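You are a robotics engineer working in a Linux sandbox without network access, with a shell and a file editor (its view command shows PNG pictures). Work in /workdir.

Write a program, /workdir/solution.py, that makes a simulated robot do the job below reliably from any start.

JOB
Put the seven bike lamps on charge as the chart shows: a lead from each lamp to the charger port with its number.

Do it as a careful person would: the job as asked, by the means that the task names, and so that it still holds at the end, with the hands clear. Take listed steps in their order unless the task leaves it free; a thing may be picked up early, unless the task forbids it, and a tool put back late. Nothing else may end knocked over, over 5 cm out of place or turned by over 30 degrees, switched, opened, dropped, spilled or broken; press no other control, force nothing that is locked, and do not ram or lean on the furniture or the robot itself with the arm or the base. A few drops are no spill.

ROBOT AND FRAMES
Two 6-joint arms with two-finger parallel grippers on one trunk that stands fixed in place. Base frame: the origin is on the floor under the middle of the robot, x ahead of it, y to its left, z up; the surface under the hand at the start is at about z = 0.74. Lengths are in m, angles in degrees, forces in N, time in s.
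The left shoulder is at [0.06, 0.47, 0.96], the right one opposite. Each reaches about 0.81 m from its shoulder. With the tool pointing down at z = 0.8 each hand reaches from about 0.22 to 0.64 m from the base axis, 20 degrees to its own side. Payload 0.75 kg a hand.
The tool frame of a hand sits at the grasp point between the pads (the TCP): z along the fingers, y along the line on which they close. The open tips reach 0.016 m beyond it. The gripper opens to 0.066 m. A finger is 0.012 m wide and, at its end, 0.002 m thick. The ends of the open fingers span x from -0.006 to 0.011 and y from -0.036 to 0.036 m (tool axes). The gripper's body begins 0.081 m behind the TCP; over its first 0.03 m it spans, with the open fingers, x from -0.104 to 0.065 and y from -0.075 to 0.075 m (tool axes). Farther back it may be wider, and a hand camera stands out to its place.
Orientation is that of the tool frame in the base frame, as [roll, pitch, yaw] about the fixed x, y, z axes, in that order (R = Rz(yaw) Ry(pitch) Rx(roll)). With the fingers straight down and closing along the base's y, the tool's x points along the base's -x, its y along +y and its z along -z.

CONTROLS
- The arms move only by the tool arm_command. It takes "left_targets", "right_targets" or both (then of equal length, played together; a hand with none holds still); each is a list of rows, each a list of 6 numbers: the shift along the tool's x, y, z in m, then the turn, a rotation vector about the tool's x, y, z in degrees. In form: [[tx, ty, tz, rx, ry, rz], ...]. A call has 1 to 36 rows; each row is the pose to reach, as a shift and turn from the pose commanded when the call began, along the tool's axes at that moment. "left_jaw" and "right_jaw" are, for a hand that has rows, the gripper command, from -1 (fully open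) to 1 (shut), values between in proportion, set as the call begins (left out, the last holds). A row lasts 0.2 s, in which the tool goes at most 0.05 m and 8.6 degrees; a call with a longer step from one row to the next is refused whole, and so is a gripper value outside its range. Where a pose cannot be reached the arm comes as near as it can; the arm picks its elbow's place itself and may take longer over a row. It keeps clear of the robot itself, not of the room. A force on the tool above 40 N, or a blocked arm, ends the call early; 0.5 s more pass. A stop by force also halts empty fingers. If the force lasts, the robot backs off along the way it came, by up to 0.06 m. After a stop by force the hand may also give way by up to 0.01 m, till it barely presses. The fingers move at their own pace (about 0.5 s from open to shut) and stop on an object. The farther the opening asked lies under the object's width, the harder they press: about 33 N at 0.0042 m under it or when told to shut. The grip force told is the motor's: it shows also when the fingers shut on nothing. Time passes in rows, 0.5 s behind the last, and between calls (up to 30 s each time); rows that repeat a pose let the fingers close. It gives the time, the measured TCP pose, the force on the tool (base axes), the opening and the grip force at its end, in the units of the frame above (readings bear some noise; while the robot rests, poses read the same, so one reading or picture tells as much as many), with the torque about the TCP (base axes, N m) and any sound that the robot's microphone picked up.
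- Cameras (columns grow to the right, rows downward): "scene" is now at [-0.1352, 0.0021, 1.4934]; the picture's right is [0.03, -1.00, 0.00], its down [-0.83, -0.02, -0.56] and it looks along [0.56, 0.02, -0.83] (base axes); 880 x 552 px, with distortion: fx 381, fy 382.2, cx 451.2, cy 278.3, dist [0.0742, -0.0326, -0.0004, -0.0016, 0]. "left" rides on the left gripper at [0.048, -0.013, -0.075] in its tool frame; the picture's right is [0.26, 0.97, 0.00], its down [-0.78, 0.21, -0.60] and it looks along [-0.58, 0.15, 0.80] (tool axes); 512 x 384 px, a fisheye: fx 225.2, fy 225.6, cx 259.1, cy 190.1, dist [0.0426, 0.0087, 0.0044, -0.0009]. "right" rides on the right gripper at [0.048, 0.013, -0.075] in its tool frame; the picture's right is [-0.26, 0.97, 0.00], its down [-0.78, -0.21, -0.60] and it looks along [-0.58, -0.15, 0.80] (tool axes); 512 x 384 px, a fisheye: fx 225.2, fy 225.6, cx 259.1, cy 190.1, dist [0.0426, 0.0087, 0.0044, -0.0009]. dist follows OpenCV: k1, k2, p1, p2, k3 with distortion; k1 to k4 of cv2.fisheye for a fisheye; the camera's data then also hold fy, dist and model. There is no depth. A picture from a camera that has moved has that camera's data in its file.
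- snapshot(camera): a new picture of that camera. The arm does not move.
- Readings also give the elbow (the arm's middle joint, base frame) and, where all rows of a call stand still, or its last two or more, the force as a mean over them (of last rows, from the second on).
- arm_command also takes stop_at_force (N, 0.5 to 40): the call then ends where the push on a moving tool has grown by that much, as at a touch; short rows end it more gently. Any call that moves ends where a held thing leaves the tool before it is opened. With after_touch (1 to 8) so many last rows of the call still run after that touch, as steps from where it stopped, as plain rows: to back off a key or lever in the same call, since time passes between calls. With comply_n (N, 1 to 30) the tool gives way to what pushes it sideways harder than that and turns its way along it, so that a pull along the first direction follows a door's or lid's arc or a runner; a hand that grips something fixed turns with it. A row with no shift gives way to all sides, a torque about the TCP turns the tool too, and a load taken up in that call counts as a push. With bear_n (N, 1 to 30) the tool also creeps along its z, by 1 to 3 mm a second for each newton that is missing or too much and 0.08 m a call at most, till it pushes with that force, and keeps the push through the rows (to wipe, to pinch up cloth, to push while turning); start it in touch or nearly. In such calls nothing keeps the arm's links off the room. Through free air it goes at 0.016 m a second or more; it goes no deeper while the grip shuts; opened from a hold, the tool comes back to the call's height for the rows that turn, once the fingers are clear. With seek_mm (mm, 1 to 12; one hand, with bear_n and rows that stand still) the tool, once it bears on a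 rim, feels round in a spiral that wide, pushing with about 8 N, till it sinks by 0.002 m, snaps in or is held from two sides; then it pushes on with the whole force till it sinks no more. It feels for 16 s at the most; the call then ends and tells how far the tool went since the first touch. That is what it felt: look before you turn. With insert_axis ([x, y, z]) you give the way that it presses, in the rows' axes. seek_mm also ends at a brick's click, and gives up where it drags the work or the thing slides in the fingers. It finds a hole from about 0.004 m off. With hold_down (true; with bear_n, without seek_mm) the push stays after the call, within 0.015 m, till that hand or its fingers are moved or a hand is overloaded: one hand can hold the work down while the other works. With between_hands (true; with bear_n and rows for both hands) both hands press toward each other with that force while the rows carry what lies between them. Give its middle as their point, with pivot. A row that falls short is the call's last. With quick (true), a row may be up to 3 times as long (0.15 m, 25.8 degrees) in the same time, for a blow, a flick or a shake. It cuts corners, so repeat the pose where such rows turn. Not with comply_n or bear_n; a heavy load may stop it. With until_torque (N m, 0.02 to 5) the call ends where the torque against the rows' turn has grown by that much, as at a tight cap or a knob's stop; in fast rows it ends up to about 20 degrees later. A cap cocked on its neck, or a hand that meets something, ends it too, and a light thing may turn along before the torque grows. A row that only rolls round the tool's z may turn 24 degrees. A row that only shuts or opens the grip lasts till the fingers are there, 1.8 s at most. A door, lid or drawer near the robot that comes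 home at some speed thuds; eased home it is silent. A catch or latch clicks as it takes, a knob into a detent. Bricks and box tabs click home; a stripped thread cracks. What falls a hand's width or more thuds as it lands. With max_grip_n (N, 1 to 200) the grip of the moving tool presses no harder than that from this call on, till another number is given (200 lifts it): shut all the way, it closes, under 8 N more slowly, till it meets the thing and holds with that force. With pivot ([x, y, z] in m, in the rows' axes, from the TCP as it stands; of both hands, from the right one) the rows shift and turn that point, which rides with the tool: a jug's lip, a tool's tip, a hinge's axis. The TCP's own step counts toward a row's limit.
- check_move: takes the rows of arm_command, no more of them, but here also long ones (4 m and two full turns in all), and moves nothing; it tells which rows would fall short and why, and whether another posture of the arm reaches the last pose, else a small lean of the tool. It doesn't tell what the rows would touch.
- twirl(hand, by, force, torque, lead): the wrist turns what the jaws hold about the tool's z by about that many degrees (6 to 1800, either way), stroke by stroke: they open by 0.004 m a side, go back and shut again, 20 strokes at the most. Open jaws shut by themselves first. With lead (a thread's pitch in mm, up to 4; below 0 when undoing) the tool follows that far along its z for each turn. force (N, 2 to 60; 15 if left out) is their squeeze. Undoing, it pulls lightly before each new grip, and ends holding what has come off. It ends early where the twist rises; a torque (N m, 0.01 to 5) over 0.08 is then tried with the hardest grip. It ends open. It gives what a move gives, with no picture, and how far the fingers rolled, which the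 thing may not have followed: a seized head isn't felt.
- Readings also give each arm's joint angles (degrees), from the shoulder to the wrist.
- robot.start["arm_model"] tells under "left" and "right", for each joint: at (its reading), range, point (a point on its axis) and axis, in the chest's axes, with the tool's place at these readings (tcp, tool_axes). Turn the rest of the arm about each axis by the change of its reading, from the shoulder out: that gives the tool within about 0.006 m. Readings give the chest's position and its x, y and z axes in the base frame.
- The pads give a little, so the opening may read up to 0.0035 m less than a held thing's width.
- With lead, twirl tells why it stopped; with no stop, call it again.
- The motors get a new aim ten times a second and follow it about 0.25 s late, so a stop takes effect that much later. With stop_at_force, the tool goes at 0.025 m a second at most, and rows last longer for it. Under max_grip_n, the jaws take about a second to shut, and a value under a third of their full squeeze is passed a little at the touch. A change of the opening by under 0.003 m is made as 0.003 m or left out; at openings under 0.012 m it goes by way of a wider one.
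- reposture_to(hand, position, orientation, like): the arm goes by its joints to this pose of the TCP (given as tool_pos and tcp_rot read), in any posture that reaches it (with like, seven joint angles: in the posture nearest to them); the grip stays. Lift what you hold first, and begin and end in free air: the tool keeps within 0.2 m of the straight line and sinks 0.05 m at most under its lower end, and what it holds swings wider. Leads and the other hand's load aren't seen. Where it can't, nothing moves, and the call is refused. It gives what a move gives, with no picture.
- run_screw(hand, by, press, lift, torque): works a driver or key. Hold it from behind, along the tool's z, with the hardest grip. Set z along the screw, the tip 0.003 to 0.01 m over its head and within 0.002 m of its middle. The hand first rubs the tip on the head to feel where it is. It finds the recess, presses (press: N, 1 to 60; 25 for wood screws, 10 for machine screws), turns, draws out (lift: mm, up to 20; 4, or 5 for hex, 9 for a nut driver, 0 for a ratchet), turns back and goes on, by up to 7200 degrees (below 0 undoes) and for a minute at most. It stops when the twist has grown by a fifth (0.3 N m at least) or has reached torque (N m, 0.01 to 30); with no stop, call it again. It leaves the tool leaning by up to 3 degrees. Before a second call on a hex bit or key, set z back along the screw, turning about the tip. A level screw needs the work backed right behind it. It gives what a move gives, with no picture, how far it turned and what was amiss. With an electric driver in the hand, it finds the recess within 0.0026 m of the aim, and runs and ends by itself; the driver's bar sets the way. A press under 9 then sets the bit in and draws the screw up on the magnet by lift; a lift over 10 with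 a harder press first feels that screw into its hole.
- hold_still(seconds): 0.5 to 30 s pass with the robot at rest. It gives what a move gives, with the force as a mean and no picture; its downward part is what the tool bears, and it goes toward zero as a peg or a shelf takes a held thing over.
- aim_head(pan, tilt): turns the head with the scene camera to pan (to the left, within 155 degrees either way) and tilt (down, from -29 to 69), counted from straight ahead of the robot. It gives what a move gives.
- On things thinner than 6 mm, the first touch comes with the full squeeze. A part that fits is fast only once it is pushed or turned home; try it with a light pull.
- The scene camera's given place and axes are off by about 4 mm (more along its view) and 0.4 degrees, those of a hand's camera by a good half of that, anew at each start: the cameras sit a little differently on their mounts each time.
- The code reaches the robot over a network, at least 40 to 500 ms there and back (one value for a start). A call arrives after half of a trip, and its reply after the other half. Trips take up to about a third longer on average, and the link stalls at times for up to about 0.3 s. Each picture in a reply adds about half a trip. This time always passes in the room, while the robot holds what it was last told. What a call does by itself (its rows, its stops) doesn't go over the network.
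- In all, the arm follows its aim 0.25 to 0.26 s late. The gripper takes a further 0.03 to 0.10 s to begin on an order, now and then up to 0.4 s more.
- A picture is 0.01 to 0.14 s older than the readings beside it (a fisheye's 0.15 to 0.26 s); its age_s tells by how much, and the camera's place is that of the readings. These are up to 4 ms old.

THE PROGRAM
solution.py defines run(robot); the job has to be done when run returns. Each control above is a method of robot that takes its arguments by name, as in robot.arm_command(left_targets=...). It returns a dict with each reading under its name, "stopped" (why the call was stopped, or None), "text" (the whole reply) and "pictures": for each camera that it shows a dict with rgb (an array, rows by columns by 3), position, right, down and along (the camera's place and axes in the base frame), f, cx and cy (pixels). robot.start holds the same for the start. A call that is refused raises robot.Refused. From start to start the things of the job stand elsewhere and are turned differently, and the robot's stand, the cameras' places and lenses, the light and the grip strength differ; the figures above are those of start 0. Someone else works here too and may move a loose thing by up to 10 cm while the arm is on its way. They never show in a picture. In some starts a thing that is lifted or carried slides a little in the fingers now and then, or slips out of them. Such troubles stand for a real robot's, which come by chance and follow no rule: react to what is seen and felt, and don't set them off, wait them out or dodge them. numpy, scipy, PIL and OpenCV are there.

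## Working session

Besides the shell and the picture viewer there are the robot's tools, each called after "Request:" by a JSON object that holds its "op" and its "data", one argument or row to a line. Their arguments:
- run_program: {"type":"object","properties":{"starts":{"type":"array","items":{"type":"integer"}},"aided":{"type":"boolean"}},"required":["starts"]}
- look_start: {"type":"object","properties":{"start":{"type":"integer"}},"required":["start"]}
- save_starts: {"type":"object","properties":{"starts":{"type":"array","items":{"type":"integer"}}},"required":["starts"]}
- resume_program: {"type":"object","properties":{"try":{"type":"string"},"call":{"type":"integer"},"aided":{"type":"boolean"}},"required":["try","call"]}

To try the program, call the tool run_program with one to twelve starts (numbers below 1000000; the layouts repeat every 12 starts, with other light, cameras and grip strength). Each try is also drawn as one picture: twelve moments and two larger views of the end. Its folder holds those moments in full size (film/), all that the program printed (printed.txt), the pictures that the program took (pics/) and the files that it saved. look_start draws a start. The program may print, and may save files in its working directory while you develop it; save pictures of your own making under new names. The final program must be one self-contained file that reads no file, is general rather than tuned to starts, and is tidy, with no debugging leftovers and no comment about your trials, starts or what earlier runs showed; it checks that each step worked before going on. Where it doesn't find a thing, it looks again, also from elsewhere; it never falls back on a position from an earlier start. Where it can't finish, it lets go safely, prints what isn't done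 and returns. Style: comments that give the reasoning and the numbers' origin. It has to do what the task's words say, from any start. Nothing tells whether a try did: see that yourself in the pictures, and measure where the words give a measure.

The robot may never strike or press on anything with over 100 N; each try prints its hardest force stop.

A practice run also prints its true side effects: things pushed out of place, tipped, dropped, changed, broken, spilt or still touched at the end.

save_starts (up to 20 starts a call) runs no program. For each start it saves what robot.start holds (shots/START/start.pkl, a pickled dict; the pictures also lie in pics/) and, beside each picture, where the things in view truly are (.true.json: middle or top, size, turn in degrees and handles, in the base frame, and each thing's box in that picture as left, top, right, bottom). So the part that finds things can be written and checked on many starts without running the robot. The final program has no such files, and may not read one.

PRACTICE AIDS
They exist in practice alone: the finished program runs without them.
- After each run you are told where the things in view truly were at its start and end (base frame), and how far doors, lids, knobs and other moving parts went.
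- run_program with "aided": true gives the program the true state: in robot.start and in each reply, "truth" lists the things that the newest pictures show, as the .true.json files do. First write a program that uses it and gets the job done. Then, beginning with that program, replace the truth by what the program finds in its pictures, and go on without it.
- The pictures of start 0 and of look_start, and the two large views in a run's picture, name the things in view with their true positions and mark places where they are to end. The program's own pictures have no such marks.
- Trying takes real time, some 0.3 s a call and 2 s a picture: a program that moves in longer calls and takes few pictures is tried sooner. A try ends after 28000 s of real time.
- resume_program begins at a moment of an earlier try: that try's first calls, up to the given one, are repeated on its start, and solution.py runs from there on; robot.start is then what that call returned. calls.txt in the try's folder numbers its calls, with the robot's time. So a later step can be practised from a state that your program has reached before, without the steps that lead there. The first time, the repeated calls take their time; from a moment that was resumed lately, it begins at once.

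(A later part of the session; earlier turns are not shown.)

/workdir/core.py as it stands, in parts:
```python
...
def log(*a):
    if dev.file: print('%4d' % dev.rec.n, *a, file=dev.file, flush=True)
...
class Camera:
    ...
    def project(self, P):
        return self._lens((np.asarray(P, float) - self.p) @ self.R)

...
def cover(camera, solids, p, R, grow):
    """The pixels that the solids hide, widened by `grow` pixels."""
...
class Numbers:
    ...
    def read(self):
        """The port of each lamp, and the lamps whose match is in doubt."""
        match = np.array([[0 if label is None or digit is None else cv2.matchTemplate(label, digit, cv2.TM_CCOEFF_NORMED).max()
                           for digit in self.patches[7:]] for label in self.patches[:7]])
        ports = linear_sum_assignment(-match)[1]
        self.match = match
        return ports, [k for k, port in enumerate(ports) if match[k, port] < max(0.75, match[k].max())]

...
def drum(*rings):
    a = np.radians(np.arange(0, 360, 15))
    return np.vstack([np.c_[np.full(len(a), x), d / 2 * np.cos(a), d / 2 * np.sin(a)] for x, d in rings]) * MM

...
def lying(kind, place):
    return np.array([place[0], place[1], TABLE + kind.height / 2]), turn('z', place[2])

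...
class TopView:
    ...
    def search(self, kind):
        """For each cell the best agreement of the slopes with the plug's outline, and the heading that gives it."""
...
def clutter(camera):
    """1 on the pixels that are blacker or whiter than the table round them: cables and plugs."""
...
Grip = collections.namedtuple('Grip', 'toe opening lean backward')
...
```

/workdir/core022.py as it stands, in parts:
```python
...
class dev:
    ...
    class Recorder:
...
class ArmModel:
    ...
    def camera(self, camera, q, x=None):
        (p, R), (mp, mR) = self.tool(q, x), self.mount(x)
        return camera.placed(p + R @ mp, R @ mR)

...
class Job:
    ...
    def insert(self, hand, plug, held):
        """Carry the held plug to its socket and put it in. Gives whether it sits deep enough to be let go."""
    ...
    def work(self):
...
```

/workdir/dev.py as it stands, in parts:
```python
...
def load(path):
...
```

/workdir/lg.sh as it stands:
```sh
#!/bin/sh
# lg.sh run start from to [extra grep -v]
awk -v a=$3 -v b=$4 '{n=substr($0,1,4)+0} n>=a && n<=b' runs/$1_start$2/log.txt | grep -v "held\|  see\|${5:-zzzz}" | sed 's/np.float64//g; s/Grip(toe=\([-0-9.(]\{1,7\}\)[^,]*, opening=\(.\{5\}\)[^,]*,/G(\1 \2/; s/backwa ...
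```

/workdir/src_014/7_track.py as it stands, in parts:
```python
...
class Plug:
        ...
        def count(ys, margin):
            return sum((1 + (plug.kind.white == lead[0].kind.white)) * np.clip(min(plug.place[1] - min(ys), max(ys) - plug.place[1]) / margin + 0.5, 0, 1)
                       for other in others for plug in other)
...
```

```bash
cd /workdir && python land2.py 022 2>&1 | head -70; cat at.py seq.py | head -80
```

```text
black wide 112  191 l travel -261 to y   72 nose ( 0.72 -0.32  0.62) got-tcp ( -15, -54) got-place (  11 -139  -13)
black wide 113   77 l travel  -76 to y  -24 nose ( 0.42 -0.27  0.87) got-tcp (   4,   7) got-place (  40  -93   -6)
black wide 106  358 l travel   96 to y  132 nose ( 0.76 -0.22  0.61) got-tcp ( -15,  -5) got-place (  21  -92  -12)
black wide 111  196 l travel   23 to y   60 nose ( 0.59 -0.22  0.78) got-tcp ( -62,  24) got-place ( -44  -72  -10)
black wide 104  433 l travel   19 to y   72 nose ( 0.55 -0.16  0.82) got-tcp (  -8, -39) got-place (  25 -130  -23)
black wide 106  107 l travel -196 to y  168 nose ( 0.76 -0.13  0.64) got-tcp ( -50, -37) got-place ( -16 -121  -16)
black wide 102  204 l travel -281 to y   72 nose ( 0.55 -0.12  0.83) got-tcp ( -65,  99) got-place ( -24   17   18)
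black wide 109  110 l travel   77 to y  120 nose ( 0.73 -0.02  0.69) got-tcp ( -55,  39) got-place ( -28  -53    8)
black wide 104  229 l travel -133 to y  228 nose ( 0.80 -0.02  0.60) got-tcp (  11, 207) got-place (  43  114  -38)
black wide 107  205 r travel  195 to y   36 nose ( 0.58 -0.01  0.81) got-tcp ( -70, -53) got-place ( -25 -135  -33)
black wide 103   71 l travel   44 to y  180 nose ( 0.86 -0.00  0.51) got-tcp (  -3, -33) got-place (  31 -128  -29)
black wide 104  389 r travel  179 to y   48 nose ( 0.68  0.01  0.73) got-tcp ( -12,  -5) got-place (  34 -110  -20)
black wide 103  235 r travel  186 to y   36 nose ( 0.79  0.02  0.61) got-tcp ( -15,  44) got-place (  26  -51   -1)
black wide 113   92 l travel   80 to y  228 nose ( 0.86  0.02  0.52) got-tcp (   7, -18) got-place (  44 -107   -6)
black wide 108   58 l travel  100 to y  228 nose ( 0.93  0.04  0.36) got-tcp (  12,  -8) got-place (  40  -87   -1)
black wide 112  289 r travel  167 to y   48 nose ( 0.74  0.05  0.67) got-tcp (  -7,  -2) got-place (  22  -86   -4)
black wide 106  333 r travel  185 to y   36 nose ( 0.74  0.05  0.67) got-tcp (  23,  25) got-place (  69  -63   -3)
black wide 108  204 l travel  -50 to y  240 nose ( 0.95  0.06  0.29) got-tcp ( -81, -23) got-place ( -56 -101  -32)
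black wide 113  252 r travel   50 to y   48 nose ( 0.73  0.13  0.67) got-tcp ( -80,  20) got-place ( -49  -68    1)
black wide 111  182 r travel  174 to y   36 nose ( 0.79  0.15  0.59) got-tcp (  42,  20) got-place (  77  -69    0)
black wide 102  267 r travel  208 to y   48 nose ( 0.80  0.15  0.58) got-tcp ( -65, -24) got-place ( -30 -119  -32)
black wide 109  218 r travel  177 to y   48 nose ( 0.73  0.17  0.66) got-tcp (  11,  11) got-place (  26  -59   -1)
black wide 110  147 r travel  185 to y   36 nose ( 0.74  0.18  0.65) got-tcp (   4,  25) got-place (  28  -56    3)
black wide 113  377 r travel  202 to y   48 nose ( 0.77  0.22  0.60) got-tcp ( -66,  65) got-place ( -38  -28   31)
black wide 105  161 r travel  217 to y   72 nose ( 0.72  0.35  0.60) got-tcp (  -1, -29) got-place (  30 -117    9)
round      104   89 l travel -150 to y  168 nose ( 0.82 -0.57  0.11) got-tcp ( -84,  -5) got-place ( -51   75    7)
round      111  364 l travel  -25 to y  336 nose ( 0.99 -0.02  0.14) got-tcp ( -14,  24) got-place (  22  114   17)
round      111   58 l travel   77 to y  360 nose ( 1.00 -0.00  0.07) got-tcp ( -85, -34) got-place ( -53   56   -2)
round      105  300 l travel -333 to y   12 nose ( 0.79  0.04  0.62) got-tcp ( -59,  23) got-place ( -26  115 -131)
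small flat 104  737 l travel  -98 to y  -24 nose ( 0.73 -0.47  0.50) got-tcp ( -29, -58) got-place (   2   16  -60)
small flat 109  465 l travel  -61 to y  -96 nose ( 0.70 -0.38  0.60) got-tcp ( -75,  19) got-place ( -53   98  -30)
small flat 112  686 r travel  -96 to y -180 nose ( 0.85 -0.14  0.50) got-tcp ( -50,  54) got-place ( -23  139   13)
small flat 103   37 l travel  236 to y  468 nose ( 0.98 -0.13  0.14) got-tcp ( -45,   3) got-place (  -5   89   10)
small flat 102   47 l travel  203 to y  468 nose ( 0.98 -0.11  0.19) got-tcp ( -62, -20) got-place ( -28   63   -4)
small flat 107   37 l travel  281 to y  468 nose ( 0.99 -0.09  0.11) got-tcp ( -33,  14) got-place (  11  109   11)
small flat 111  526 l travel -507 to y  -36 nose ( 0.54 -0.03  0.84) got-tcp ( -12, -30) got-place (  15   44   -3)
small flat 106  550 l travel -484 to y  -36 nose ( 0.62 -0.01  0.78) got-tcp ( -36, 106) got-place (   3  195   41)
small flat 105  521 l travel -503 to y  -36 nose ( 0.65 -0.01  0.76) got-tcp ( -12,  73) got-place (  18  168   42)
small flat 113  598 l travel -489 to y  -24 nose ( 0.56 -0.00  0.83) got-tcp ( -44,  84) got-place ( -10  167   31)
small flat 110  433 l travel -500 to y  -36 nose ( 0.55  0.02  0.84) got-tcp ( -49,  91) got-place ( -12  176   29)
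small flat 112   37 l travel  242 to y  468 nose ( 0.98  0.02  0.20) got-tcp ( -85, -57) got-place ( -54   30  -11)
small flat 106  625 r travel -267 to y -264 nose ( 0.91  0.03  0.41) got-tcp ( -29,-110) got-place (  13  -30  -91)
small flat 112  548 l travel -478 to y  -24 nose ( 0.65  0.03  0.76) got-tcp (  46,  22) got-place (  74  105   60)
small flat 102  448 l travel -489 to y  -24 nose ( 0.58  0.06  0.81) got-tcp ( -52,  98) got-place (  -9  190   25)
small flat 111   37 l travel  263 to y  468 nose ( 0.97  0.11  0.23) got-tcp ( -63,  14) got-place ( -27  106   28)
small flat 108  535 l travel -520 to y  -36 nose ( 0.55  0.13  0.83) got-tcp (  -7,  30) got-place (  30  134   22)
small flat 106  685 r travel  160 to y -108 nose ( 0.71  0.25  0.66) got-tcp ( -38, -53) got-place (   9   33  -51)
small flat 113   51 r travel  -98 to y  -96 nose ( 0.73  0.29  0.61) got-tcp ( -37,  30) got-place ( -11  113   29)
white wide 113  627 l travel -131 to y   12 nose ( 0.38 -0.33  0.86) got-tcp ( -51,  81) got-place ( -17  -17   -8)
white wide 102  479 l travel -170 to y    0 nose ( 0.45 -0.28  0.85) got-tcp ( -65,  38) got-place ( -23  -53  -17)
white wide 107  386 l travel -588 to y  -12 nose ( 0.40 -0.28  0.87) got-tcp ( -44,  66) got-place (  -6  -13    2)
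white wide 109  446 l travel -526 to y    0 nose ( 0.40 -0.27  0.88) got-tcp (  -4,  61) got-place (  16  -35  -22)
white wide 110  448 l travel -138 to y    0 nose ( 0.37 -0.27  0.89) got-tcp ( -25,  40) got-place (  -4  -48    3)
white wide 106  565 l travel -159 to y    0 nose ( 0.41 -0.26  0.87) got-tcp ( -71,  93) got-place ( -36    3   33)
white wide 107  416 l travel  -16 to y  -24 nose ( 0.43 -0.22  0.88) got-tcp ( -60,  48) got-place ( -27  -31   -8)
white wide 103  487 l travel -546 to y   12 nose ( 0.44 -0.22  0.87) got-tcp ( -32,  59) got-place (  -3  -33   -2)
white wide 110   37 l travel  288 to y  528 nose ( 0.99 -0.05  0.09) got-tcp ( -20,  18) got-place (  18  -65   -9)
white wide 102  510 r travel  159 to y    0 nose ( 0.84 -0.03  0.54) got-tcp ( -30, -19) got-place (   3 -115   -7)
white wide 112  641 r travel  165 to y  -36 nose ( 0.86 -0.02  0.50) got-tcp ( -44,-102) got-place ( -14 -183  -12)
white wide 112  760 r travel   14 to y  -36 nose ( 0.89  0.03  0.45) got-tcp ( -65,  35) got-place ( -36  -49   38)
white wide 112  624 r travel -181 to y -204 nose ( 0.99  0.10  0.04) got-tcp ( -59,  65) got-place ( -30  -18   20)
white wide 112  656 r travel -164 to y -204 nose ( 0.99  0.11  0.05) got-tcp (-110,  55) got-place ( -79  -29   28)
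white wide 112  595 r travel  -61 to y  -24 nose ( 0.93  0.20  0.32) got-tcp ( -41,   1) got-place ( -18  -80   21)
white wide 103  358 r travel   37 to y  -12 nose ( 0.89  0.23  0.39) got-tcp ( -14, -46) got-place (  22 -140  -13)
white wide 102  334 r travel   50 to y  -24 nose ( 0.92  0.27  0.28) got-tcp ( -62, -20) got-place ( -26 -113  -40)
"""at.py run start:callidx:n ... : n rectified scene pictures from the last one at or before that call"""
import sys,dev as D,cv2,numpy as np
from w1 import top
rows=[]; run=sys.argv[1]; S=1.3; per=3
for spec in sys.argv[2:]:
    s,a,n=map(int,spec.split(':'))
    L=D.load('runs/%s_start%s'%(run,s))
    sc=[i for i,e in enumerate(L) if e[0]=='snapshot' and 'scene' in e[2]['pictures']]
    k=max(j for j,i in enumerate(sc) if i<=a)
    for i in sc[k:k+n]:
        im=np.ascontiguousarray(top(L[i][2]['pictures']['scene'],S)); cv2.putText(im,'%s %d'%(s,i),(3,12),0,0.45,(255,0,0),1); rows.append(im)
    del L
while len(rows)%per: rows.append(rows[0]*0)
cv2.imwrite('/tmp/a.png',np.vstack([np.hstack(rows[k:k+per]) for k in range(0,len(rows),per)])[...,::-1])
"""seq.py run start first count : rectified scene pictures in sequence"""
import sys,dev as D,cv2,numpy as np
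from w1 import top
rows=[]
run=sys.argv[1]; S=1.3; per=3
for spec in sys.argv[2:]:
    s,a,n=map(int,spec.split(':'))
    L=D.load('runs/%s_start%s'%(run,s))
    sc=[i for i,e in enumerate(L) if e[0]=='snapshot' and 'scene' in e[2]['pictures']][a:a+n]
    for i in sc:
        im=np.ascontiguousarray(top(L[i][2]['pictures']['scene'],S)); cv2.putText(im,'%s %d'%(s,i),(3,12),0,0.45,(255,0,0),1); rows.append(im)
while len(rows)%per: rows.append(rows[0]*0)
cv2.imwrite('/tmp/a.png',np.vstack([np.hstack(rows[k:k+per]) for k in range(0,len(rows),per)])[...,::-1])
```

```bash
cd /workdir && cat > /tmp/sh.py <<'E'
import glob,re,numpy as np
for d in sorted(glob.glob('runs/022_*')):
    L=open(d+'/log.txt').read().split('\n'); out=[]
    for i,l in enumerate(L):
        if '-- shift' not in l: continue
        two=l.count("'")>2
        cl=tk=None; ev=[]; kind=''
        for x in L[i+1:]:
            if '-- shift' in x or '== connect' in x or 'ready?' in x or 'plan' in x: break
            if ' hover ' in x: kind=''.join(w[0] for w in re.search(r'hover \w+ (.*) Grip',x)[1].split())
            if ' clear ' in x: cl=x
            if ' take ' in x: tk=x
            if 'HEARD' in x: ev.append(x.split()[-1])
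            if 'STOP' in x: ev.append('STOP')
        if cl is None: out.append('%s%s nohover'%(l[:4].strip(),'L' if two else 'P')); continue
        a=np.array([float(v) for v in re.search(r'clear \[(.*?)\]',cl)[1].split()]); k=np.argmin(np.maximum(a,3)+.4*np.arange(len(a)))
        toe=float(re.search(r'toe=(?:np.float64\()?([-\d.e]+)',cl)[1])*1000
        out.append('%s%s %s w%.0f t%.0f g%s %s'%(l[:4].strip(),'L' if two else 'P',kind,a[k],toe,tk.split()[-1] if tk else '-',','.join(ev)))
    print(d[-3:],' | '.join(out))
E
python /tmp/sh.py; cat > /tmp/rf.py <<'E'
import glob,re,numpy as np
def nums(s): return [np.array(list(map(float,g.split()))) for g in re.findall(r'\[([-0-9.e+ ]+)\]',s)]
LY={7:370,8:310,9:250,10:190}
for d in sorted(glob.glob('runs/022_*')+glob.glob('runs/019_*')):
    L=open(d+'/log.txt').read().split('\n'); last=None
    for i,l in enumerate(L):
        if 'ready? black' in l: last=nums(l)
        m=re.search(r'== connect round socket (\d+) attempt 0',l)
        if m and last is not None and 'ready?' in L[i-1]:
            gap=None
            for j in range(i+1,len(L)):
                if '== connect black wide' in L[j]:
                    gaps=[x.split()[-1] for x in L[j:j+14] if ' take ' in x][:1]; mv=[nums(x)[1] for x in L[j:j+6] if 'moved black wide' in x][:1]
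                    print(d[-3:],m[1],'wide',last[0],'round',last[1],'dist %.0f'%np.hypot(482-last[0][0],LY[int(m[1])]-last[0][1]),gaps,mv); break
E
python /tmp/rf.py | sort -t't' -k2 | awk '{print}' | sort -k2,2n | cut -c1-170
```

```text
102 40L sf w0 t5 g12.0  | 260L bw w0 t5 g16.9  | 329L ww w0 t5 g16.9  | 441L sf w0 t5 g12.0  | 458L ww w22 t-1 g16.9 STOP | 472L ww w0 t5 g16.9  | 490L sf w1 t16 g12.0  | 505L ww w2 t-14 g16.9 
103 30L sf w0 t5 g11.8  | 47L bw w2 t5 g16.8  | 66L bw w0 t5 g16.8  | 228L bw w3 t5 g16.8  | 291P bw w0 t-5 g9.0 pop | 316P bw w12 t16 g9.0  | 352L ww w0 t5 g16.8  | 396P sf w2 t-14 g11.8  | 480L ww w0 t5 g16.8  | 583P bw w0 t-5 g17.4 
104 30L sf w0 t5 g11.9  | 63L bw w0 t-1 g17.0 thud,STOP | 82L r w0 t5 g10.2  | 207L sf w2 t-24 g2.0  | 222L bw w0 t5 g16.7  | 384L bw w1 t5 g16.7  | 428L bw w0 t5 g16.7  | 570L ww w6 t-24 g3.7  | 632L sf w1 t11 g14.3 STOP | 649L sf w0 t5 g12.2 thud | 666L ww w0 t5 g11.9  | 677L sf w2 t11 g8.8  | 713P nohover | 731L sf w7 t16 g11.9  | 759L sf w0 t5 g13.6  | 794L sf w3 t-14 g4.1 pop,STOP
105 30L sf w0 t5 g11.7  | 154L bw w0 t5 g16.8  | 172L bw w1 t5 g17.7  | 218P bw w0 t-5 g9.7  | 293L r w0 t5 g10.5  | 334P bw w7 t-35 g2.6  | 348P bw w17 t11 g17.2  | 464P sf w0 t-14 g11.7  | 478P sf w1 t-24 g3.7  | 514L sf w0 t5 g11.9  | 529L ww w2 t-24 g4.1  | 549L sf w24 t-35 g2.0 STOP | 587P ww w4 t-24 g3.7 
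106 40L ww w0 t5 g16.8  | 100L bw w0 t5 g16.8  | 220L bw w3 t-24 g1.0  | 229L r w3 t-14 g10.4 thud,STOP | 326L bw w0 t5 g16.8  | 353P bw w0 t5 g16.8  | 543L sf w0 t5 g11.8  | 558L ww w43 t16 g17.0  | 635L sf w1 t-24 g1.2  | 653P nohover | 655L sf w0 t-14 g16.0 STOP | 678L sf w0 t-1 g12.0  | 798P sf w13 t-35 g2.0 pop | 839P sf w2 t5 g16.8 
107 30L sf w0 t5 g11.9  | 162P bw w10 t16 g0.0  | 196L bw w0 t5 g16.7  | 341P sf w0 t-14 g11.6  | 379L ww w0 t5 g16.7  | 399L sf w2 t-24 g1.4  | 410L ww w1 t5 g16.7 
108 30L sf w0 t5 g11.9  | 53L bw w0 t5 g16.8  | 115L bw w0 t16 g16.8  | 266P r w36 t-35 g2.4  | 350L bw w0 t5 g16.8  | 528L sf w0 t5 g11.9  | 543L ww w0 t-24 g4.9  | 584P ww w4 t11 g16.8  | 654P bw w13 t-35 g1.4  | 685P bw w0 t1 g2.1 
109 42L ww w0 t5 g16.8  | 105L bw w0 t5 g16.8  | 213L bw w0 t5 g16.8  | 299P bw w13 t16 g8.9  | 439L ww w0 t5 g16.8  | 459L sf w0 t5 g11.9  | 476L sf w12 t16 g11.9 
110 30L ww w0 t5 g16.8  | 140L bw w0 t5 g16.8  | 267P r w34 t-35 g1.7 STOP | 301L ww w0 t5 g16.8  | 390P sf w22 t-1 g12.0  | 426L sf w0 t5 g12.0  | 441L ww w52 t16 g16.8 
111 30L sf w0 t5 g12.0  | 53L r w0 t5 g10.6  | 177L bw w0 t5 g16.8  | 190L bw w0 t5 g16.8  | 289P bw w29 t-14 g5.3  | 357L r w0 t5 g10.6  | 519L sf w0 t5 g12.0 
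112 30L sf w0 t5 g11.8  | 63L r w19 t5 g0.0 STOP | 78L bw w0 t5 g17.0 thud | 184L bw w0 t5 g16.6  | 253L ww w0 t-14 g4.8  | 267L bw w1 t5 g17.0 thud,STOP | 284L bw w0 t5 g16.6  | 386L ww w0 t-24 g3.8  | 426P sf w3 t11 g11.8  | 466L ww w2 t-24 g1.9  | 504P sf w0 t-24 g3.8  | 541L sf w0 t5 g11.8  | 556L sf w0 t5 g14.4  | 570L sf w4 t5 g14.4  | 590P ww w0 t5 g16.6  | 605L sf w0 t5 g8.3 STOP | 619L ww w0 t5 g17.0  | 634L ww w1 t16 g16.6  | 651L ww w0 t11 g17.0  | 681L sf w0 t16 g11.8  | 696L sf w2 t16 g7.7  | 770L ww w6 t16 g9.0 
113 30L sf w0 t5 g11.9  | 45L sf w0 t5 g11.9  | 71L bw w0 t5 g16.7  | 87L bw w0 t5 g16.7  | 156L ww w0 t5 g16.7  | 201P r w4 t-14 g5.1  | 247L bw w1 t5 g17.0  | 368L bw w0 t5 g16.7  | 492P sf w0 t16 g11.9  | 506P sf w1 t-14 g11.6  | 591L sf w0 t5 g11.9  | 606L ww w32 t16 g17.0 STOP | 620L ww w6 t16 g17.3  | 638L sf w20 t-24 g2.7  | 655L sf w20 t-24 g2.7  | 693P ww w1 t-24 g1.4  | 704P ww w1 t-24 g1.4  | 797P nohover | 820P nohover | 881P nohover | 942P nohover | 1003P nohoverTraceback (most recent call last):
  File "/tmp/rf.py", line 14, in <module>
    print(d[-3:],m[1],'wide',last[0],'round',last[1],'dist %.0f'%np.hypot(482-last[0][0],LY[int(m[1])]-last[0][1]),gaps,mv); break
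                             ~~~~^^^
IndexError: list index out of range
```

```bash
cd /workdir && cat > /tmp/rf.py <<'E'
import glob,re,numpy as np
def nums(s): return [np.array(list(map(float,g.split()))) for g in re.findall(r'\[([-0-9.e+ ]+)\]',s)]
LY={7:370,8:310,9:250,10:190}
rows=[]
for d in sorted(glob.glob('runs/022_*')):
    L=open(d+'/log.txt').read().split('\n'); last=None
    for i,l in enumerate(L):
        if 'ready? black' in l: last=[np.array(list(map(float,g.split(',')))) for g in re.findall(r'array\(\[(.*?)\]',l)]
        m=re.search(r'== connect (round|black wide) socket (\d+) attempt 0',l)
        if m and last is not None and 'ready?' in L[i-1]:
            other='black wide' if m[1]=='round' else 'round'
            for j in range(i+1,len(L)):
                if '== connect '+other in L[j]:
                    k=next((k for k in range(j+1,len(L)) if 'attempt 0' in L[k] or ' plan ' in L[k]),len(L))
                    gaps=[x.split()[-1] if ' take ' in x else 'sh' for x in L[j:k] if ' take ' in x or '-- shift' in x]; mv=[nums(x)[1] for x in L[j:j+6] if 'moved '+other in x][:1]
                    rows.append((m[1],int(m[2]),np.hypot(482-last[0][0],LY[int(m[2])]-last[0][1]) if m[1]=='round' else 0,d[-3:],last[0].round(),last[1].round(),' '.join(gaps),mv)); break
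for r in sorted(rows,key=lambda r:r[:3]): print(r[0][:5],r[1],'%.0f'%r[2],*r[3:])
E
python /tmp/rf.py | cut -c1-170
```

```text
black 0 0 107 [413. 319.  -2.] [412. 277.  -2.] 10.5 [array([414.7, 267.1,  67.9])]
black 0 0 108 [449. 295. -11.] [407. 228.   0.] 10.5 sh 2.4 10.1 [array([345.3, 136.4, -11.8])]
black 0 0 113 [480. 397.  -3.] [477. 355.  -6.] sh 5.1 10.5 [array([478.4, 335.7,  50.3])]
black 1 0 102 [387. 353.  -7.] [382. 320. -12.] 10.4 [array([403.5, 112.9, 100.3])]
black 1 0 103 [378. 365.  24.] [396. 328.  23.] 10.4 [array([404.2, 310. ,  67.1])]
black 1 0 104 [441. 237. -43.] [483. 342. -38.] 10.2 10.5 [array([470.2, 362.3,  20.4])]
black 1 0 107 [396.  34.   0.] [370. -99. -33.] 10.5 []
black 1 0 108 [393.  44.  -8.] [367. -12.   0.] 10.5 [array([309.1, -42.1, -57.5])]
black 1 0 109 [451. 360.  -8.] [414. 325. -16.] 10.2 [array([432.4, 305.1,  58.6])]
black 1 0 110 [455. 386.  13.] [466. 346.  10.] sh 1.7 10.3 [array([469.5, 324.3,  50.4])]
black 1 0 111 [464. 450.  17.] [441. 334.   1.] 10.6 [array([451.1, 314.2,  60.6])]
black 1 0 112 [402.  76.   3.] [417. -67. -13.] 10.6 [array([416.7, -69.7, -26.4])]
black 1 0 113 [404.  50.   1.] [363.  20.  30.] 10.2 [array([391.7, -11.8, -21.5])]
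black 2 0 107 [467. 144.  -8.] [461. 103.  -8.] 10.5 [array([469.8,  98.4,  31.7])]
black 2 0 108 [442. 229.   2.] [483. 141.  -1.] 10.5 [array([418.6,  45.3, -28.4])]
black 2 0 113 [443. 228.   3.] [486. 121.  -6.] 10.5 [array([485.5, 114.6,  30.1])]
black 3 0 102 [403.  45.  -2.] [370. -72. -33.] 10.4 [array([371.2, -79.4, -32. ])]
round 7 218 106 [394. 170.  -1.] [380.  47. -16.] 16.8 []
round 7 264 105 [ 378.  127. -131.] [411.  11.  -6.] sh 2.6 sh 17.2 16.8 []
round 8 114 104 [388. 244.   7.] [445. 168.   8.] 8.8 8.8 8.8 8.8 [array([426.9, 281.1, -71.6])]
round 8 122 112 [447. 194.  24.] [447.  80. -29.] 16.6 [array([439. , 215.9, -68.3])]
round 8 139 103 [434. 180.   1.] [465.  51. -27.] 16.8 [array([436.9, 193.2, -63. ])]
round 8 149 102 [448. 165.   3.] [426. 134.  -7.] 16.9 [array([443.6, 176. , -60.4])]
round 8 152 109 [436. 165.  33.] [460. 130.  32.] 16.8 [array([440.2, 177.9, -62.8])]
round 8 159 105 [430. 159.  17.] [420. 127.   8.] 16.8 [array([430.1, 170.9, -67. ])]
round 8 177 106 [437. 139. -22.] [422. 100. -21.] 16.8 [array([436.5, 147.2, -63.3])]
round 8 182 110 [454. 131.  -4.] [451.  88.  -6.] 16.8 [array([446.7, 151.2, -61.1])]
round 8 183 111 [393. 150.  11.] [403. 110.  11.] 16.8 [array([399.3, 164.6, -78.6])]
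round 9 170 105 [444.  84.  -2.] [417.  38.  11.] sh 9.7 9.2 8.8 16.8 [array([434.1,  79.7, 123. ])]
round 9 193 111 [435.  63.  -7.] [397. -12. -10.] 10.1 sh 5.3 8.9 8.9 8.9 8.9 [array([439.1,  81.8, -53.5])]
round 9 212 104 [406.  53.  -1.] [434. -62. -21.] 8.8 16.7 [array([406.6,  82.4, -59.8])]
round 9 216 109 [407.  48.   0.] [432. -11.  -1.] 8.9 17.8 8.9 sh 8.9 8.9 [array([418.3,  66.1, -60.3])]
round 9 218 112 [402.  47.   1.] [428. -38.  -8.] 9.0 9.0 16.6 [array([418.7,  66.7, -58.1])]
round 9 221 113 [398.  46.  -2.] [354. -20.   1.] 8.8 8.8 17.7 8.8 16.7 [array([401.6,  60.7, -60.5])]
round 9 227 108 [413.  33. -23.] [397.  -5. -22.] 16.8 [array([433.6,  57.2, -52.3])]
round 9 229 110 [405.  34.  -1.] [432. -20.   2.] 8.9 8.9 16.8 [array([414.1,  49.6, -60.3])]
round 9 229 106 [399.  36.  -0.] [464. -27.  -3.] 17.0 [array([440.9, 136. , -31.3])]
round 9 232 107 [439.  22.  -8.] [431. -19. -12.] sh 0.0 16.7 [array([429.7,  38. , -57.7])]
round 9 234 103 [394.  33.  -2.] [420. -15.  -1.] 9.0 sh 9.0 sh 9.0 8.7 [array([405.7,  50.5, -66.5])]
round 10 104 109 [406. 119.   0.] [378.  67.   8.] 16.8 [array([414.6, 122.9, -63.2])]
round 10 119 105 [452.  75.   8.] [456.  34.   1.] 16.8 [array([453.6,  80.2, -48.7])]
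round 10 132 112 [475.  58.  -1.] [476.  16.  -0.] 16.6 [array([473.1,  64.1, -42.7])]
round 10 134 102 [457.  58. -19.] [443.  20. -23.] 16.9 [array([456.4,  62.9, -49.1])]
round 10 144 103 [422.  59.  -3.] [437.  12.  -6.] 16.8 [array([429.6,  72.3, -69.8])]
round 10 148 104 [435.  50. -22.] [418.  11. -23.] 16.7 [array([434.7,  54.7, -59.3])]
round 10 149 110 [438.  48.  17.] [451.   7.  14.] 16.8 [array([440.8,  58.8, -60.5])]
round 10 150 111 [450.  43.   4.] [455.   2.   6.] 16.8 [array([450.6,  51.5, -57.5])]
round 10 217 106 [338.  28. -88.] [493.   3.   8.] 8.8 8.8 8.8 8.8 []
```

```bash
cd /workdir && for s in 103:396 105:464 107:341 110:390 112:426 113:492 110:267 113:201 108:266; do st=${s%:*}; n=${s#*:}; echo "--- $s"; grep "ready?" runs/022_start$st/log.txt | awk -v n=$n '{k=substr($0,1,4)+0} k<=n {l=$0} END{print l}' | cut -c1-140;  W=170 ./lg.sh 022 $st $((n-1)) $((n+9)) "view\|clear"; done
```

```text
--- 103:396
 368 ready? white wide [array([394.8, -11.7,   2.2]), array([ 417. , -154. ,  -17.4])] False False False
 396 hover right small flat G((0.0066 0.027 lean=16, False) match 0.97 [-3.7  1.1  0.2] at [ 418.4 -154.5  -17.4] [0. 0.] [4, 11, 12, 18]
 396 -- shift ['small flat'] None t 715.2
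 398 hover right small flat G(0.005 0.022 lean=18, False) match 0.97 [ 0.5 -0.1  0.1] at [ 418.9 -154.6  -17.3] [0. 0.] [4, 11, 12, 18]
 401 take off [-1.5 -0.3  0.6] dz -0.1 gap 11.8
 401 spot 0.4 [ 434.4 -112.     0. ]
--- 105:464
 437 ready? white wide [array([ 469.7, -226.3,   -1.6]), array([ 465.5, -267.4,   -7.3])] False False False
 464 hover right small flat G((0.0066 0.027 lean=16, False) match 0.98 [ 0.6 -0.1 -1.7] at [ 465.9 -264.7  -29.5] [0. 0.] [13]
 464 -- shift ['small flat'] None t 798.2
 466 hover right small flat G(0.005 0.022 lean=18, False) match 0.98 [ 0.3 -0.2  0.3] at [ 466.1 -264.9  -29.3] [0. 0.] [13]
 469 take off [0.3 0.9 0.7] dz -0.7 gap 11.7
 469 spot 0.7 [ 443.8 -196.     0. ]
--- 107:341
 314 ready? white wide [array([ 480. , -269.6,   22.5]), array([ 496.2, -308.8,   22.2])] False False False
 341 hover right small flat G((0.008 0.027 lean=26, False) match 0.97 [-0.4 -0.5 -2. ] at [ 494.8 -299.2  -32.9] [0. 0.] [12, 13]
 341 -- shift ['small flat'] None t 529.3
 343 hover right small flat G(0.005 0.022 lean=26, False) match 0.98 [ 0.3 -0.7 -0.7] at [ 495.2 -299.8  -33.6] [0. 0.] [12, 13]
 346 take off [-1.   3.  -0.4] dz 0.7 gap 11.6
 346 spot 1.0 [ 434.5 -196.     0. ]
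--- 110:390
 363 ready? white wide [array([ 445.6, -191.3,    0.8]), array([ 407.6, -252. ,    0. ])] False False False
 390 hover right small flat G((0.0066 0.027 lean=16, False) match 0.66 [0.7 0.6 0.5] at [ 404.6 -162.   -10.7] [0. 0.] [12, 18]
 390 -- shift ['small flat'] None t 602.0
 392 hover right small flat G(0.005 0.022 lean=18, False) match 0.68 [-0.1 -0.   0.3] at [ 404.4 -162.   -10.3] [0. 0.] [12, 17]
 395 take off [-0.2  0.9  0.5] dz -0.4 gap 12.0
 395 spot 0.5 [ 430.6 -112.     0. ]
--- 112:426
 382 ready? white wide [array([ 417.3, -103.4,  -10.7]), array([ 423.3, -125.1,   -0.2])] False False False
 426 hover right small flat G((0.0066 0.027 lean=16, False) match 0.98 [-1.   0.5  0.6] at [ 396.6 -120.2  -32.3] [0. 0.] [4, 12, 13, 18]
 426 -- shift ['small flat'] None t 707.3
 428 hover right small flat G(0.005 0.022 lean=18, False) match 0.95 [ 0.4 -0.1 -1.2] at [ 397.  -120.3  -33.5] [0. 0.] [4, 12, 13, 18]
 431 take off [-0.1  2.5 -1.1] dz 1.0 gap 11.8
 431 spot 0.5 [446. -88.   0.]
--- 113:492
 464 ready? white wide [array([ 442.5, -165. ,  -31.9]), array([ 371.6, -280.9,  -48.8])] False False False
 492 hover right small flat G((0.0066 0.027 lean=16, False) match 0.84 [-1.2 -2.3  0.7] at [ 371.1 -283.2  -59.8] [0. 0.] [12]
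 492 -- shift ['small flat'] None t 914.1
 494 hover right small flat G(0.005 0.022 lean=18, False) match 0.82 [ 1.1 -0.9 -0.5] at [ 372.2 -284.1  -60.3] [0. 0.] []
 497 take off [-1.1 -0.3  0.8] dz -0.4 gap 11.9
 497 spot 1.1 [ 441.8 -208.     0. ]
--- 110:267
 241 ready? black wide [array([455.4, 386.1,  13.4]), array([466.5, 346.1,  10.3])] False False False
 267    moved round [466.8 344.8  10.4] [469.5 324.3  50.4] 0.88
 267 lean inf 12
 267 -- shift ['round'] None t 420.3
 269 hover left round G(-0.014 0.020 lean=18, False) match 0.62 [0.4 0.2 2.6] at [469.9 324.5  53. ] [0. 0.] [7]
 272 take off [ 0.2  0.5 -0.3] dz 0.2 gap 1.7
 272 spot 2.3 [322.6 188.    0. ]
 273    STOP left stopped in row 11 (left hand): the force on the tool passed its limit at 40 N (the readings are from after the
--- 113:201
 173 ready? black wide [array([480.3, 397.3,  -3.4]), array([476.9, 355. ,  -5.8])] False False False
 201 hover left round G((0.0066 0.025 lean=16, False) match 0.77 [0.2 0.3 0.3] at [478.5 336.   50.5] [0. 0.] [7, 9]
 201 -- shift ['round'] None t 372.2
 203 hover left round G(0.005 0.020 lean=18, False) match 0.76 [-0.1  0.  -0. ] at [478.4 336.1  50.5] [0. 0.] [7, 9]
 206 take off [ 0.8 -3.7 -0.5] dz 0.3 gap 5.1
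 206 spot 1.1 [441.8 224.    0. ]
--- 108:266
 140 ready? black wide [array([449.2, 295.2, -11.1]), array([407.4, 228. ,   0. ])] False False False
 266 hover left round G((0.0058 0.025 lean=14, False) match 0.60 [-0.8 -0.5  1.9] at [335.4 183.7  -9.1] [0. 0.] []
 266 -- shift ['round'] None t 453.8
 268 hover left round G(0.005 0.020 lean=18, False) match 0.58 [ 0.1 -0.4 -0.5] at [335.5 183.3  -9.5] [0. 0.] []
 271 take off [ 0.3 -1.9 -0.7] dz 0.6 gap 2.4
 271 spot 0.5 [334.4 128.    0. ]
```

```bash
cd /workdir && for s in 103:396 105:464 107:341 110:390 112:426 113:492; do st=${s%:*}; n=${s#*:}; echo "--- $s"; W=230 ./lg.sh 022 $st $((n-1)) $((n+3)) | grep clear; done; cat show.py; python - <<'E'
import dev as D,cv2,numpy as np
ims=[]
for s,n in ((103,396),(105,464),(107,341),(110,390),(112,426),(113,492)):
    L=D.load('runs/022_start%d'%s); im=list(L[n][2]['pictures'].values())[0]['rgb'][:, 60:460].copy(); cv2.putText(im,str(s),(5,20),0,0.6,(255,0,0),2); ims.append(im); del L
cv2.imwrite('/tmp/a.png',np.vstack([np.hstack(ims[:3]),np.hstack(ims[3:])])[...,::-1])
E
```

```text
--- 103:396
 396    clear [68.9 68.9 62.4 56.6 56.6 51.6 39.8 39.8 38.3] G((0.0006 0.018 lean=16, False)
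 398    clear [29.5 29.5 29.5 16.9 16.9 16.9 24.  24.  24.   4.8  4.8  4.8  1.7  1.7  1.7  0.   0.   0.   8.9  8.9  8.9] G(-0.014 0.027 lean=18, False)
--- 105:464
 464    clear [37.9 37.9 37.7 30.1 30.1 29.9 20.8 20.8 20.8] G((0.0006 0.027 lean=16, False)
 466    clear [19.7 19.7 19.7 20.1 20.1 20.1 10.6 10.6 10.6 10.2 10.2 10.2  0.   0.   0.   0.   0.   0.   6.7  6.7  6.7] G(-0.014 0.027 lean=18, False)
--- 107:341
 341    clear [ inf  inf  inf  inf 36.9 36.9 31.1 31.1 31.1] G((0.002 0.027 lean=26, False)
 343    clear [ inf  inf 27.3  inf  inf  inf 12.5 12.5 12.5  inf  inf  inf  0.   0.   0.   0.   0.   0.   5.   5.   5. ] G(-0.014 0.027 lean=26, False)
--- 110:390
 390    clear [61.  61.  48.7 60.  60.  48.7 54.1 54.1 45.2] G((0.0006 0.018 lean=16, False)
 392    clear [34.1 34.1 34.1 38.9 38.9 38.9 22.2 22.2 22.2 35.4 35.4 35.4 51.8 51.8 51.8 78.1 78.1 76.5 78.9 78.9 78.9] G(-0.001 0.027 lean=18, False)
--- 112:426
 426    clear [54.8 54.8 47.1 55.9 55.9 48.3 48.1 48.1 41.4] G((0.0006 0.018 lean=16, False)
 428    clear [13.4 13.4 13.4  3.2  3.2  3.2 15.5 15.5 15.5  0.   0.   0.   1.7  1.7  1.7  0.   0.   0.   8.2  8.2  8.2] G(0.011 0.027 lean=18, False)
--- 113:492
 492    clear [50.  46.8 31.8 61.3 53.  32.9 72.2 60.6 35.7] G((0.0066 0.018 lean=16, False)
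 494    clear [ 44.6  42.4  31.   15.2  15.   12.2  68.   57.5  37.2   0.    0.    0.  112.4  90.5  69.2   1.8   1.8   1.8   9.3   9.3   9.3] G(0.016 0.027 lean=18, False)
"""show.py run start idx... : pictures at those call numbers (nearest picture at or before) -> /tmp/a.png"""
import sys,dev,cv2,numpy as np
L=dev.load('runs/%s_start%s'%(sys.argv[1],sys.argv[2])); ims=[]
for i in map(int,sys.argv[3:]):
    while L[i][0]!='snapshot': i-=1
    (k,p),=L[i][2]['pictures'].items(); rgb=p['rgb']
    if k=='scene': rgb=cv2.resize(rgb[180:372,300:600] if 0 else rgb[165:390,290:590],(640,480),interpolation=cv2.INTER_CUBIC)
    else: rgb=cv2.resize(rgb,(640,480),interpolation=cv2.INTER_CUBIC)
    rgb=np.ascontiguousarray(rgb); cv2.putText(rgb,'%d %s'%(i,k),(4,18),0,0.6,(255,0,0),2); ims.append(rgb)
n=2 if len(ims) in(2,4) else 3
while len(ims)%n: ims.append(ims[0]*0)
cv2.imwrite('/tmp/a.png',np.vstack([np.hstack(ims[k:k+n]) for k in range(0,len(ims),n)])[...,::-1])
```

View /tmp/a.png

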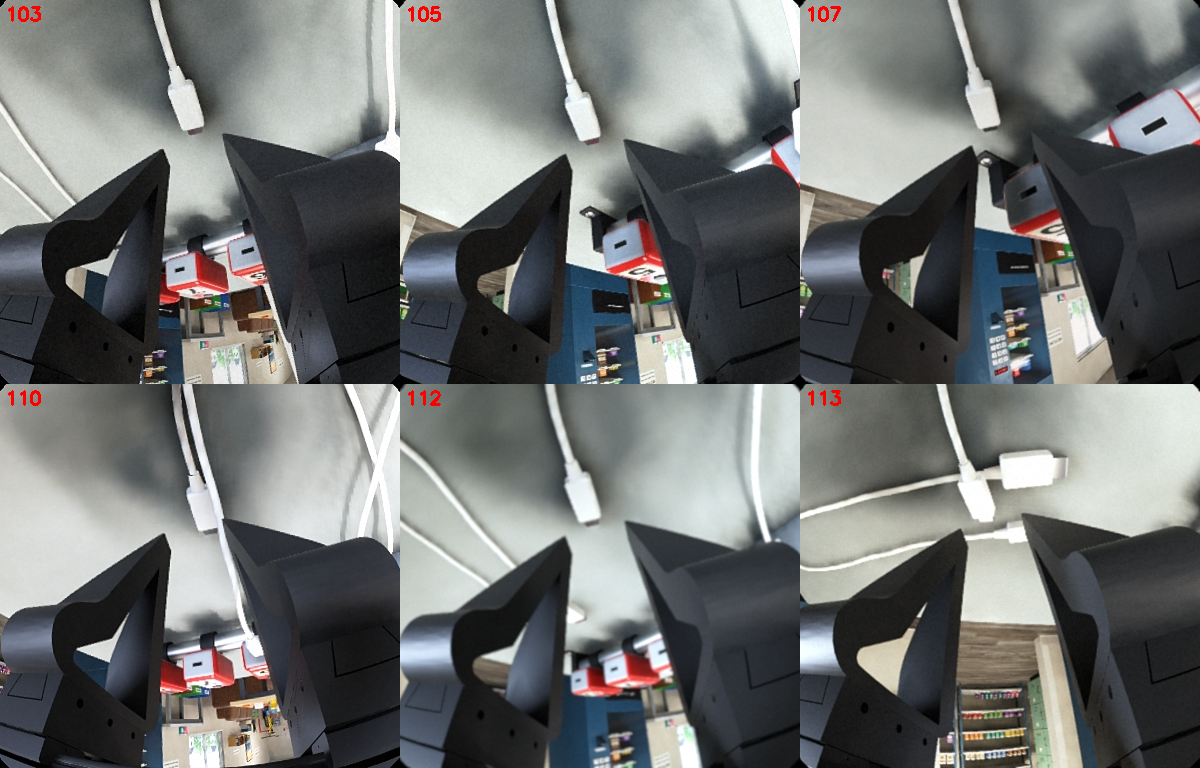

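```bash
cd /workdir && cat dev.py | head -60; cat src/5_model.py | sed -n 1,112p
```

```text
"""Development only: records every call and reply, and can replay an earlier record up to a call."""
import pickle, time
class Stop(BaseException): pass
def load(path):
    out=[]
    import glob
    for name in sorted(glob.glob(path+'/rec*.pkl')):
        with open(name,'rb') as f:
            while True:
                try: out.append(pickle.load(f))
                except Exception: break
    return out
class Refused(Exception): pass
class Recorder:
    def __init__(s,robot,replay=None,upto=10**9,save=True):
        s.robot=robot; s.old=load(replay) if replay else None; s.upto=upto if replay else 0; s.n=0; s.k=0
        s.Refused=robot.Refused if robot else Refused
        s.start=s.old[0][2] if replay else robot.start
        s.f=open('rec.pkl','wb') if save else None; s.put(('start',{},s.start,0))
    def put(s,e):
        if s.f: pickle.dump(e,s.f); s.f.flush()
    def __getattr__(s,name):
        def call(**k):
            if s.n<s.upto:
                s.k+=1
                if s.k>=len(s.old): raise Stop()
                e=s.old[s.k]
                if e[0]!=name: print('REPLAY MISMATCH',s.k,name,e[0]); raise Stop()
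                s.put(e); s.n+=1
                if isinstance(e[2],str): raise s.Refused(e[2])
                return e[2]
            if s.robot is None: raise Stop()
            t=time.time(); s.n+=1
            try: r=getattr(s.robot,name)(**k)
            except s.Refused as x:
                s.put((name,k,str(x),0)); raise
            s.put((name,k,r,time.time()-t)); return r
        return call

import numpy as np
np.set_printoptions(precision=1,suppress=True,linewidth=220)
REC=[None]; LOG=[None]
def log(*a):
    if LOG[0] is None: return
    r=REC[0]; print('%4d'%(r.n if r else 0),*a,file=LOG[0],flush=True)
def begin(robot,**k):
    LOG[0]=open('log.txt','w'); REC[0]=Recorder(robot,**k); return REC[0]
T0=time.time()
def real(): return int(time.time()-T0)
def start_number():
    import os
    try: return int(os.getcwd().split('start')[-1])
    except ValueError: return 0
# ---------------------------------------------------------------- arm calibration
class ArmModel:
    SPREAD = np.r_[[1.5, 1.2, 1.5, 3, 2, 3], [2.5] * 3, [0.3] * 3, [6, 5, 1]]
    PLAY = np.array([0.12, 0.1, 0.15, 0.25, 0.25, 0.25])

    def __init__(self, side, start):
        self.side = side
        p, R = read_pose(start, side)
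        camera = Camera(start['pictures'][side])
        self.mount_p, self.mount_R = R.T @ (camera.p - p), R.T @ camera.R
        self.x = np.zeros(21)
        self.P = np.diag(np.r_[self.SPREAD, self.PLAY] ** 2)

    def see_fingers(self, raw, gap):
        shift, match = find_mount(raw.placed(self.mount_p, self.mount_R), gap)
        if match > 0.5:
            self.x[6:9] = shift
            self.P[6:9, 6:9] = np.eye(3) * 0.4 ** 2
        return match > 0.5

    def joints_of(self, camera):
        R = camera.R @ self.mount_R.T
        return inverse(self.side, camera.p - R @ self.mount_p, R)

    def tool(self, q, x=None):
        x = self.x if x is None else x
        p, R = forward(self.side, q + x[:6] + x[15:])
        return p + x[12:15] * MM, R

    def mount(self, x=None):
        x = self.x if x is None else x
        return self.mount_p + x[6:9] * MM, from_rotvec(x[9:12]) @ self.mount_R

    def camera(self, camera, q, x=None):
        (p, R), (mp, mR) = self.tool(q, x), self.mount(x)
        return camera.placed(p + R @ mp, R @ mR)

    def joints_for(self, p, R):
        return inverse(self.side, p - self.x[12:15] * MM, R) - self.x[:6] - self.x[15:]

    def moved(self, keep):
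        self.x[15:] *= keep
        self.P[15:] *= keep
        self.P[:, 15:] *= keep
        self.P[15:, 15:] += np.diag(self.PLAY ** 2) * (1 - keep ** 2)

    def linearise(self, predict, x):
        base = predict(x)
        return base, np.stack([(predict(x + d) - base) / 0.01 for d in np.eye(21) * 0.01], -1)

    def update(self, predict, seen, noise):
        x, weight = self.x.copy(), np.ones(len(seen))
        for i in range(5):
            base, J = self.linearise(predict, x)
            if i > 1:
                weight = 1 / (1 + (np.linalg.norm(seen - base, axis=1) / (2.5 * noise)) ** 2)
            H = J.reshape(-1, 21)
            K = np.linalg.solve(H @ self.P @ H.T + np.diag(np.repeat(noise ** 2 / weight, 2)), H @ self.P).T
            x = self.x + K @ ((seen - base).ravel() + H @ (x - self.x))
        return x, self.P - K @ H @ self.P, np.linalg.norm(seen - predict(x), axis=1)

    def register(self, raw, q, station, skip=(), least=1):
        use = np.array([i for i in range(len(MARKS)) if i not in skip])
        points = station.world(MARKS[use])
        base, J = self.linearise(lambda x: self.camera(raw, q, x).project(points), self.x)
        rough = np.sqrt(np.einsum('nai,ij,naj->n', J, self.P, J)).min() > 6
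        found = dark_marks(self.camera(raw, q), station, 0.04 if rough else 0.006)
        if len(found) < least:
            return []
        fits = (np.abs(found[None, :, 2:] - MARK_SIZE[use, None]) < MARK_SIZE[use, None] * (0.4 if rough else 0.2) + 1.6 * MM).all(2)
        best = (0, [])
        spread = np.einsum('nai,ij,mbj->namb', J, self.P, J)
        for i, j in zip(*np.nonzero(fits)):
            pairs, cost = self._grow(i, j, base, spread, found[:, :2], fits, 1.0 if rough else 0.35)
            best = max(best, (len(pairs) - cost / 14, pairs))
        if len(best[1]) < least:
            return []
        i, j = np.array(best[1]).T
        noise = np.where(use[i] >= 14, 0.4, 0.2)
        x, P, miss = self.update(lambda x: self.camera(raw, q, x).project(points[i]), found[j, :2], noise)
        good = miss < 4 * noise
        if good.sum() < max(least, 0.6 * len(i)):
            return []
        self.x, self.P = x, (P + P.T) / 2
        return sorted(use[i[good]].tolist())

    @staticmethod
    def _grow(i, j, base, spread, seen, fits, noise):
        n = len(base)
        at, C, fits = base.copy(), spread.reshape(2 * n, 2 * n).copy(), fits.copy()
        pairs, cost = [], 0.0
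        while True:
            S = C.reshape(n, 2, n, 2)[np.arange(n), :, np.arange(n)] + noise ** 2 * np.eye(2)
            gap = seen[None] - at[:, None]
            d2 = np.einsum('nma,nab,nmb->nm', gap, np.linalg.inv(S), gap)
            if pairs:
                rank = np.where(fits & (d2 < 12), d2 + np.log(np.linalg.det(S))[:, None], np.inf)
                i, j = np.unravel_index(rank.argmin(), rank.shape)
                if np.isinf(rank[i, j]):
                    return pairs, cost
            elif d2[i, j] > 20:
                return [], 0.0
            K = C[:, 2 * i:2 * i + 2] @ np.linalg.inv(S[i])
            at, C = at + (K @ gap[i, j]).reshape(n, 2), C - K @ C[2 * i:2 * i + 2]
            fits[i], fits[:, j] = False, False
            pairs.append((i, j))
            cost += d2[i, j]

def read_pose(reply, side):
    return np.array(reply[side + '_tool_pos'], float), Rotation.from_euler('xyz', reply[side + '_tcp_rot'], degrees=True).as_matrix()
```

```bash
cd /workdir && mkdir -p data22 && cat > dump22.py <<'E'
import sys,os,pickle,copy,importlib.util,numpy as np
sys.path.insert(0,'/workdir'); import dev as D
spec=importlib.util.spec_from_file_location('m','/workdir/core022.py'); m=importlib.util.module_from_spec(spec); sys.modules['m']=m; spec.loader.exec_module(m)
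for s in sys.argv[1:]:
    R=D.Recorder(None,replay='/workdir/runs/022_start'+s,save=False); out=[]
    m.dev.begin=lambda r:r
    orig=m.Job.clearest if not hasattr(m,'orig') else m.orig; m.orig=orig
    def cl(self,camera,plug,grips):
        r=orig(self,camera,plug,grips)
        out.append(dict(n=R.n,rgb=camera.rgb,clear=camera.clear.astype(np.uint8),p=camera.p,R=camera.R,f=camera.f,c=camera.c,k=camera.k,kind=plug.kind.name,place=plug.place.copy(),pitch=plug.pitch,grips=[tuple(g) for g in grips],best=tuple(r[0]),way=r[1]))
        return r
    m.Job.clearest=cl
    job=m.Job(R)
    try: job.work()
    except BaseException as e: print(s,type(e),e)
    pickle.dump(out,open('/workdir/data22/%s.pkl'%s,'wb')); print(s,len(out),R.n,flush=True); del R
E
export OMP_NUM_THREADS=1 OPENBLAS_NUM_THREADS=1; (time python dump22.py 107 105 110 102 109 111 > /tmp/d1.txt 2>&1 &) ; (time python dump22.py 103 112 113 104 106 108 > /tmp/d2.txt 2>&1 &); sleep 150; cat /tmp/d1.txt /tmp/d2.txt
```

```text
107 25 495
REPLAY MISMATCH 153 snapshot arm_command
105 <class 'dev.Stop'> 
105 5 152
110 24 521
102 25 600
Put off: a black wide plug would not go in
Put off: a black wide plug would not go in
Put off: a black wide plug would not go in
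Put off: a black wide plug would not go in
103 40 835
```

```bash
cd /workdir && cat > cl.py <<'E'
import pickle,sys,cv2,numpy as np,itertools,glob
import core as m
KIND={k.name:k for k in m.KINDS}
def cam(e):
    c=m.Camera(dict(rgb=e['rgb'],position=e['p'],right=e['R'][:,0],down=e['R'][:,1],along=e['R'][:,2],f=e['f'][0],fy=e['f'][1],cx=e['c'][0],cy=e['c'][1],dist=e['k'],model='fisheye')); c.clear=e['clear'].astype(np.float32); return c
def load(s): return pickle.load(open('data22/%s.pkl'%s,'rb'))
def spots(e,g):
    MM=m.MM; kind=KIND[e['kind']]; p,R=m.lying(kind,e['place']); g=m.Grip(*g)
    along = g.toe + np.arange(-1, 15) * MM * (1 if g.backward else -1)
    across = np.arange(2 * MM, g.opening / 2 + 3.5 * MM, MM)
    s = np.array(list(itertools.product(along, np.r_[across, -across], (2 * MM, 6 * MM)))) - [0, 0, kind.height / 2]
    return p+s@R.T
def tile(e,mask,label,g=None,Z=3,H=55):
    c=cam(e); kind=KIND[e['kind']]; p,R=m.lying(kind,e['place']); u,v=np.round(c.project(p)).astype(int)
    own=m.cover(c,kind.solids+[kind.nose,m.drum((-29,5),(-42,9))],p,R,3)
    im=np.pad(e['rgb'],((H,H),(H,H),(0,0)))[v:v+2*H,u:u+2*H]; im=cv2.resize(im,None,fx=Z,fy=Z,interpolation=cv2.INTER_CUBIC)
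    for M,col in((mask,(255,0,0)),(own,(0,160,0))):
        M=cv2.resize(np.pad((M>0.5).astype(np.uint8),H)[v:v+2*H,u:u+2*H],None,fx=Z,fy=Z,interpolation=cv2.INTER_NEAREST)
        cv2.drawContours(im,cv2.findContours(M,cv2.RETR_LIST,cv2.CHAIN_APPROX_NONE)[0],-1,col,1)
    if g is not None:
        h=cv2.convexHull(np.round((c.project(spots(e,g))-[u-H,v-H]+.5)*Z).astype(np.int32)); cv2.polylines(im,[h],True,(0,0,255),1)
    cv2.putText(im,label,(3,14),0,0.5,(255,0,255),1); return im
def sheet(ims,n=4):
    while len(ims)%n: ims.append(ims[0]*0)
    cv2.imwrite('/tmp/a.png',np.vstack([np.hstack(ims[k:k+n]) for k in range(0,len(ims),n)])[...,::-1])
if __name__=='__main__':
    ims=[]
    for spec in sys.argv[1:]:
        s,n=spec.split(':'); e=next(e for e in load(s) if e['n']==int(n)); ims.append(tile(e,m.clutter(cam(e)),'%s w%.0f'%(spec,e['way']),e['grips'][0]))
    sheet(ims)
E
cat /tmp/d2.txt | tail -3; python cl.py 103:396 103:398 107:341 110:390
```

```text
Put off: a small flat plug would not go in
112 <class 'KeyError'> 'right'
112 49 785
```

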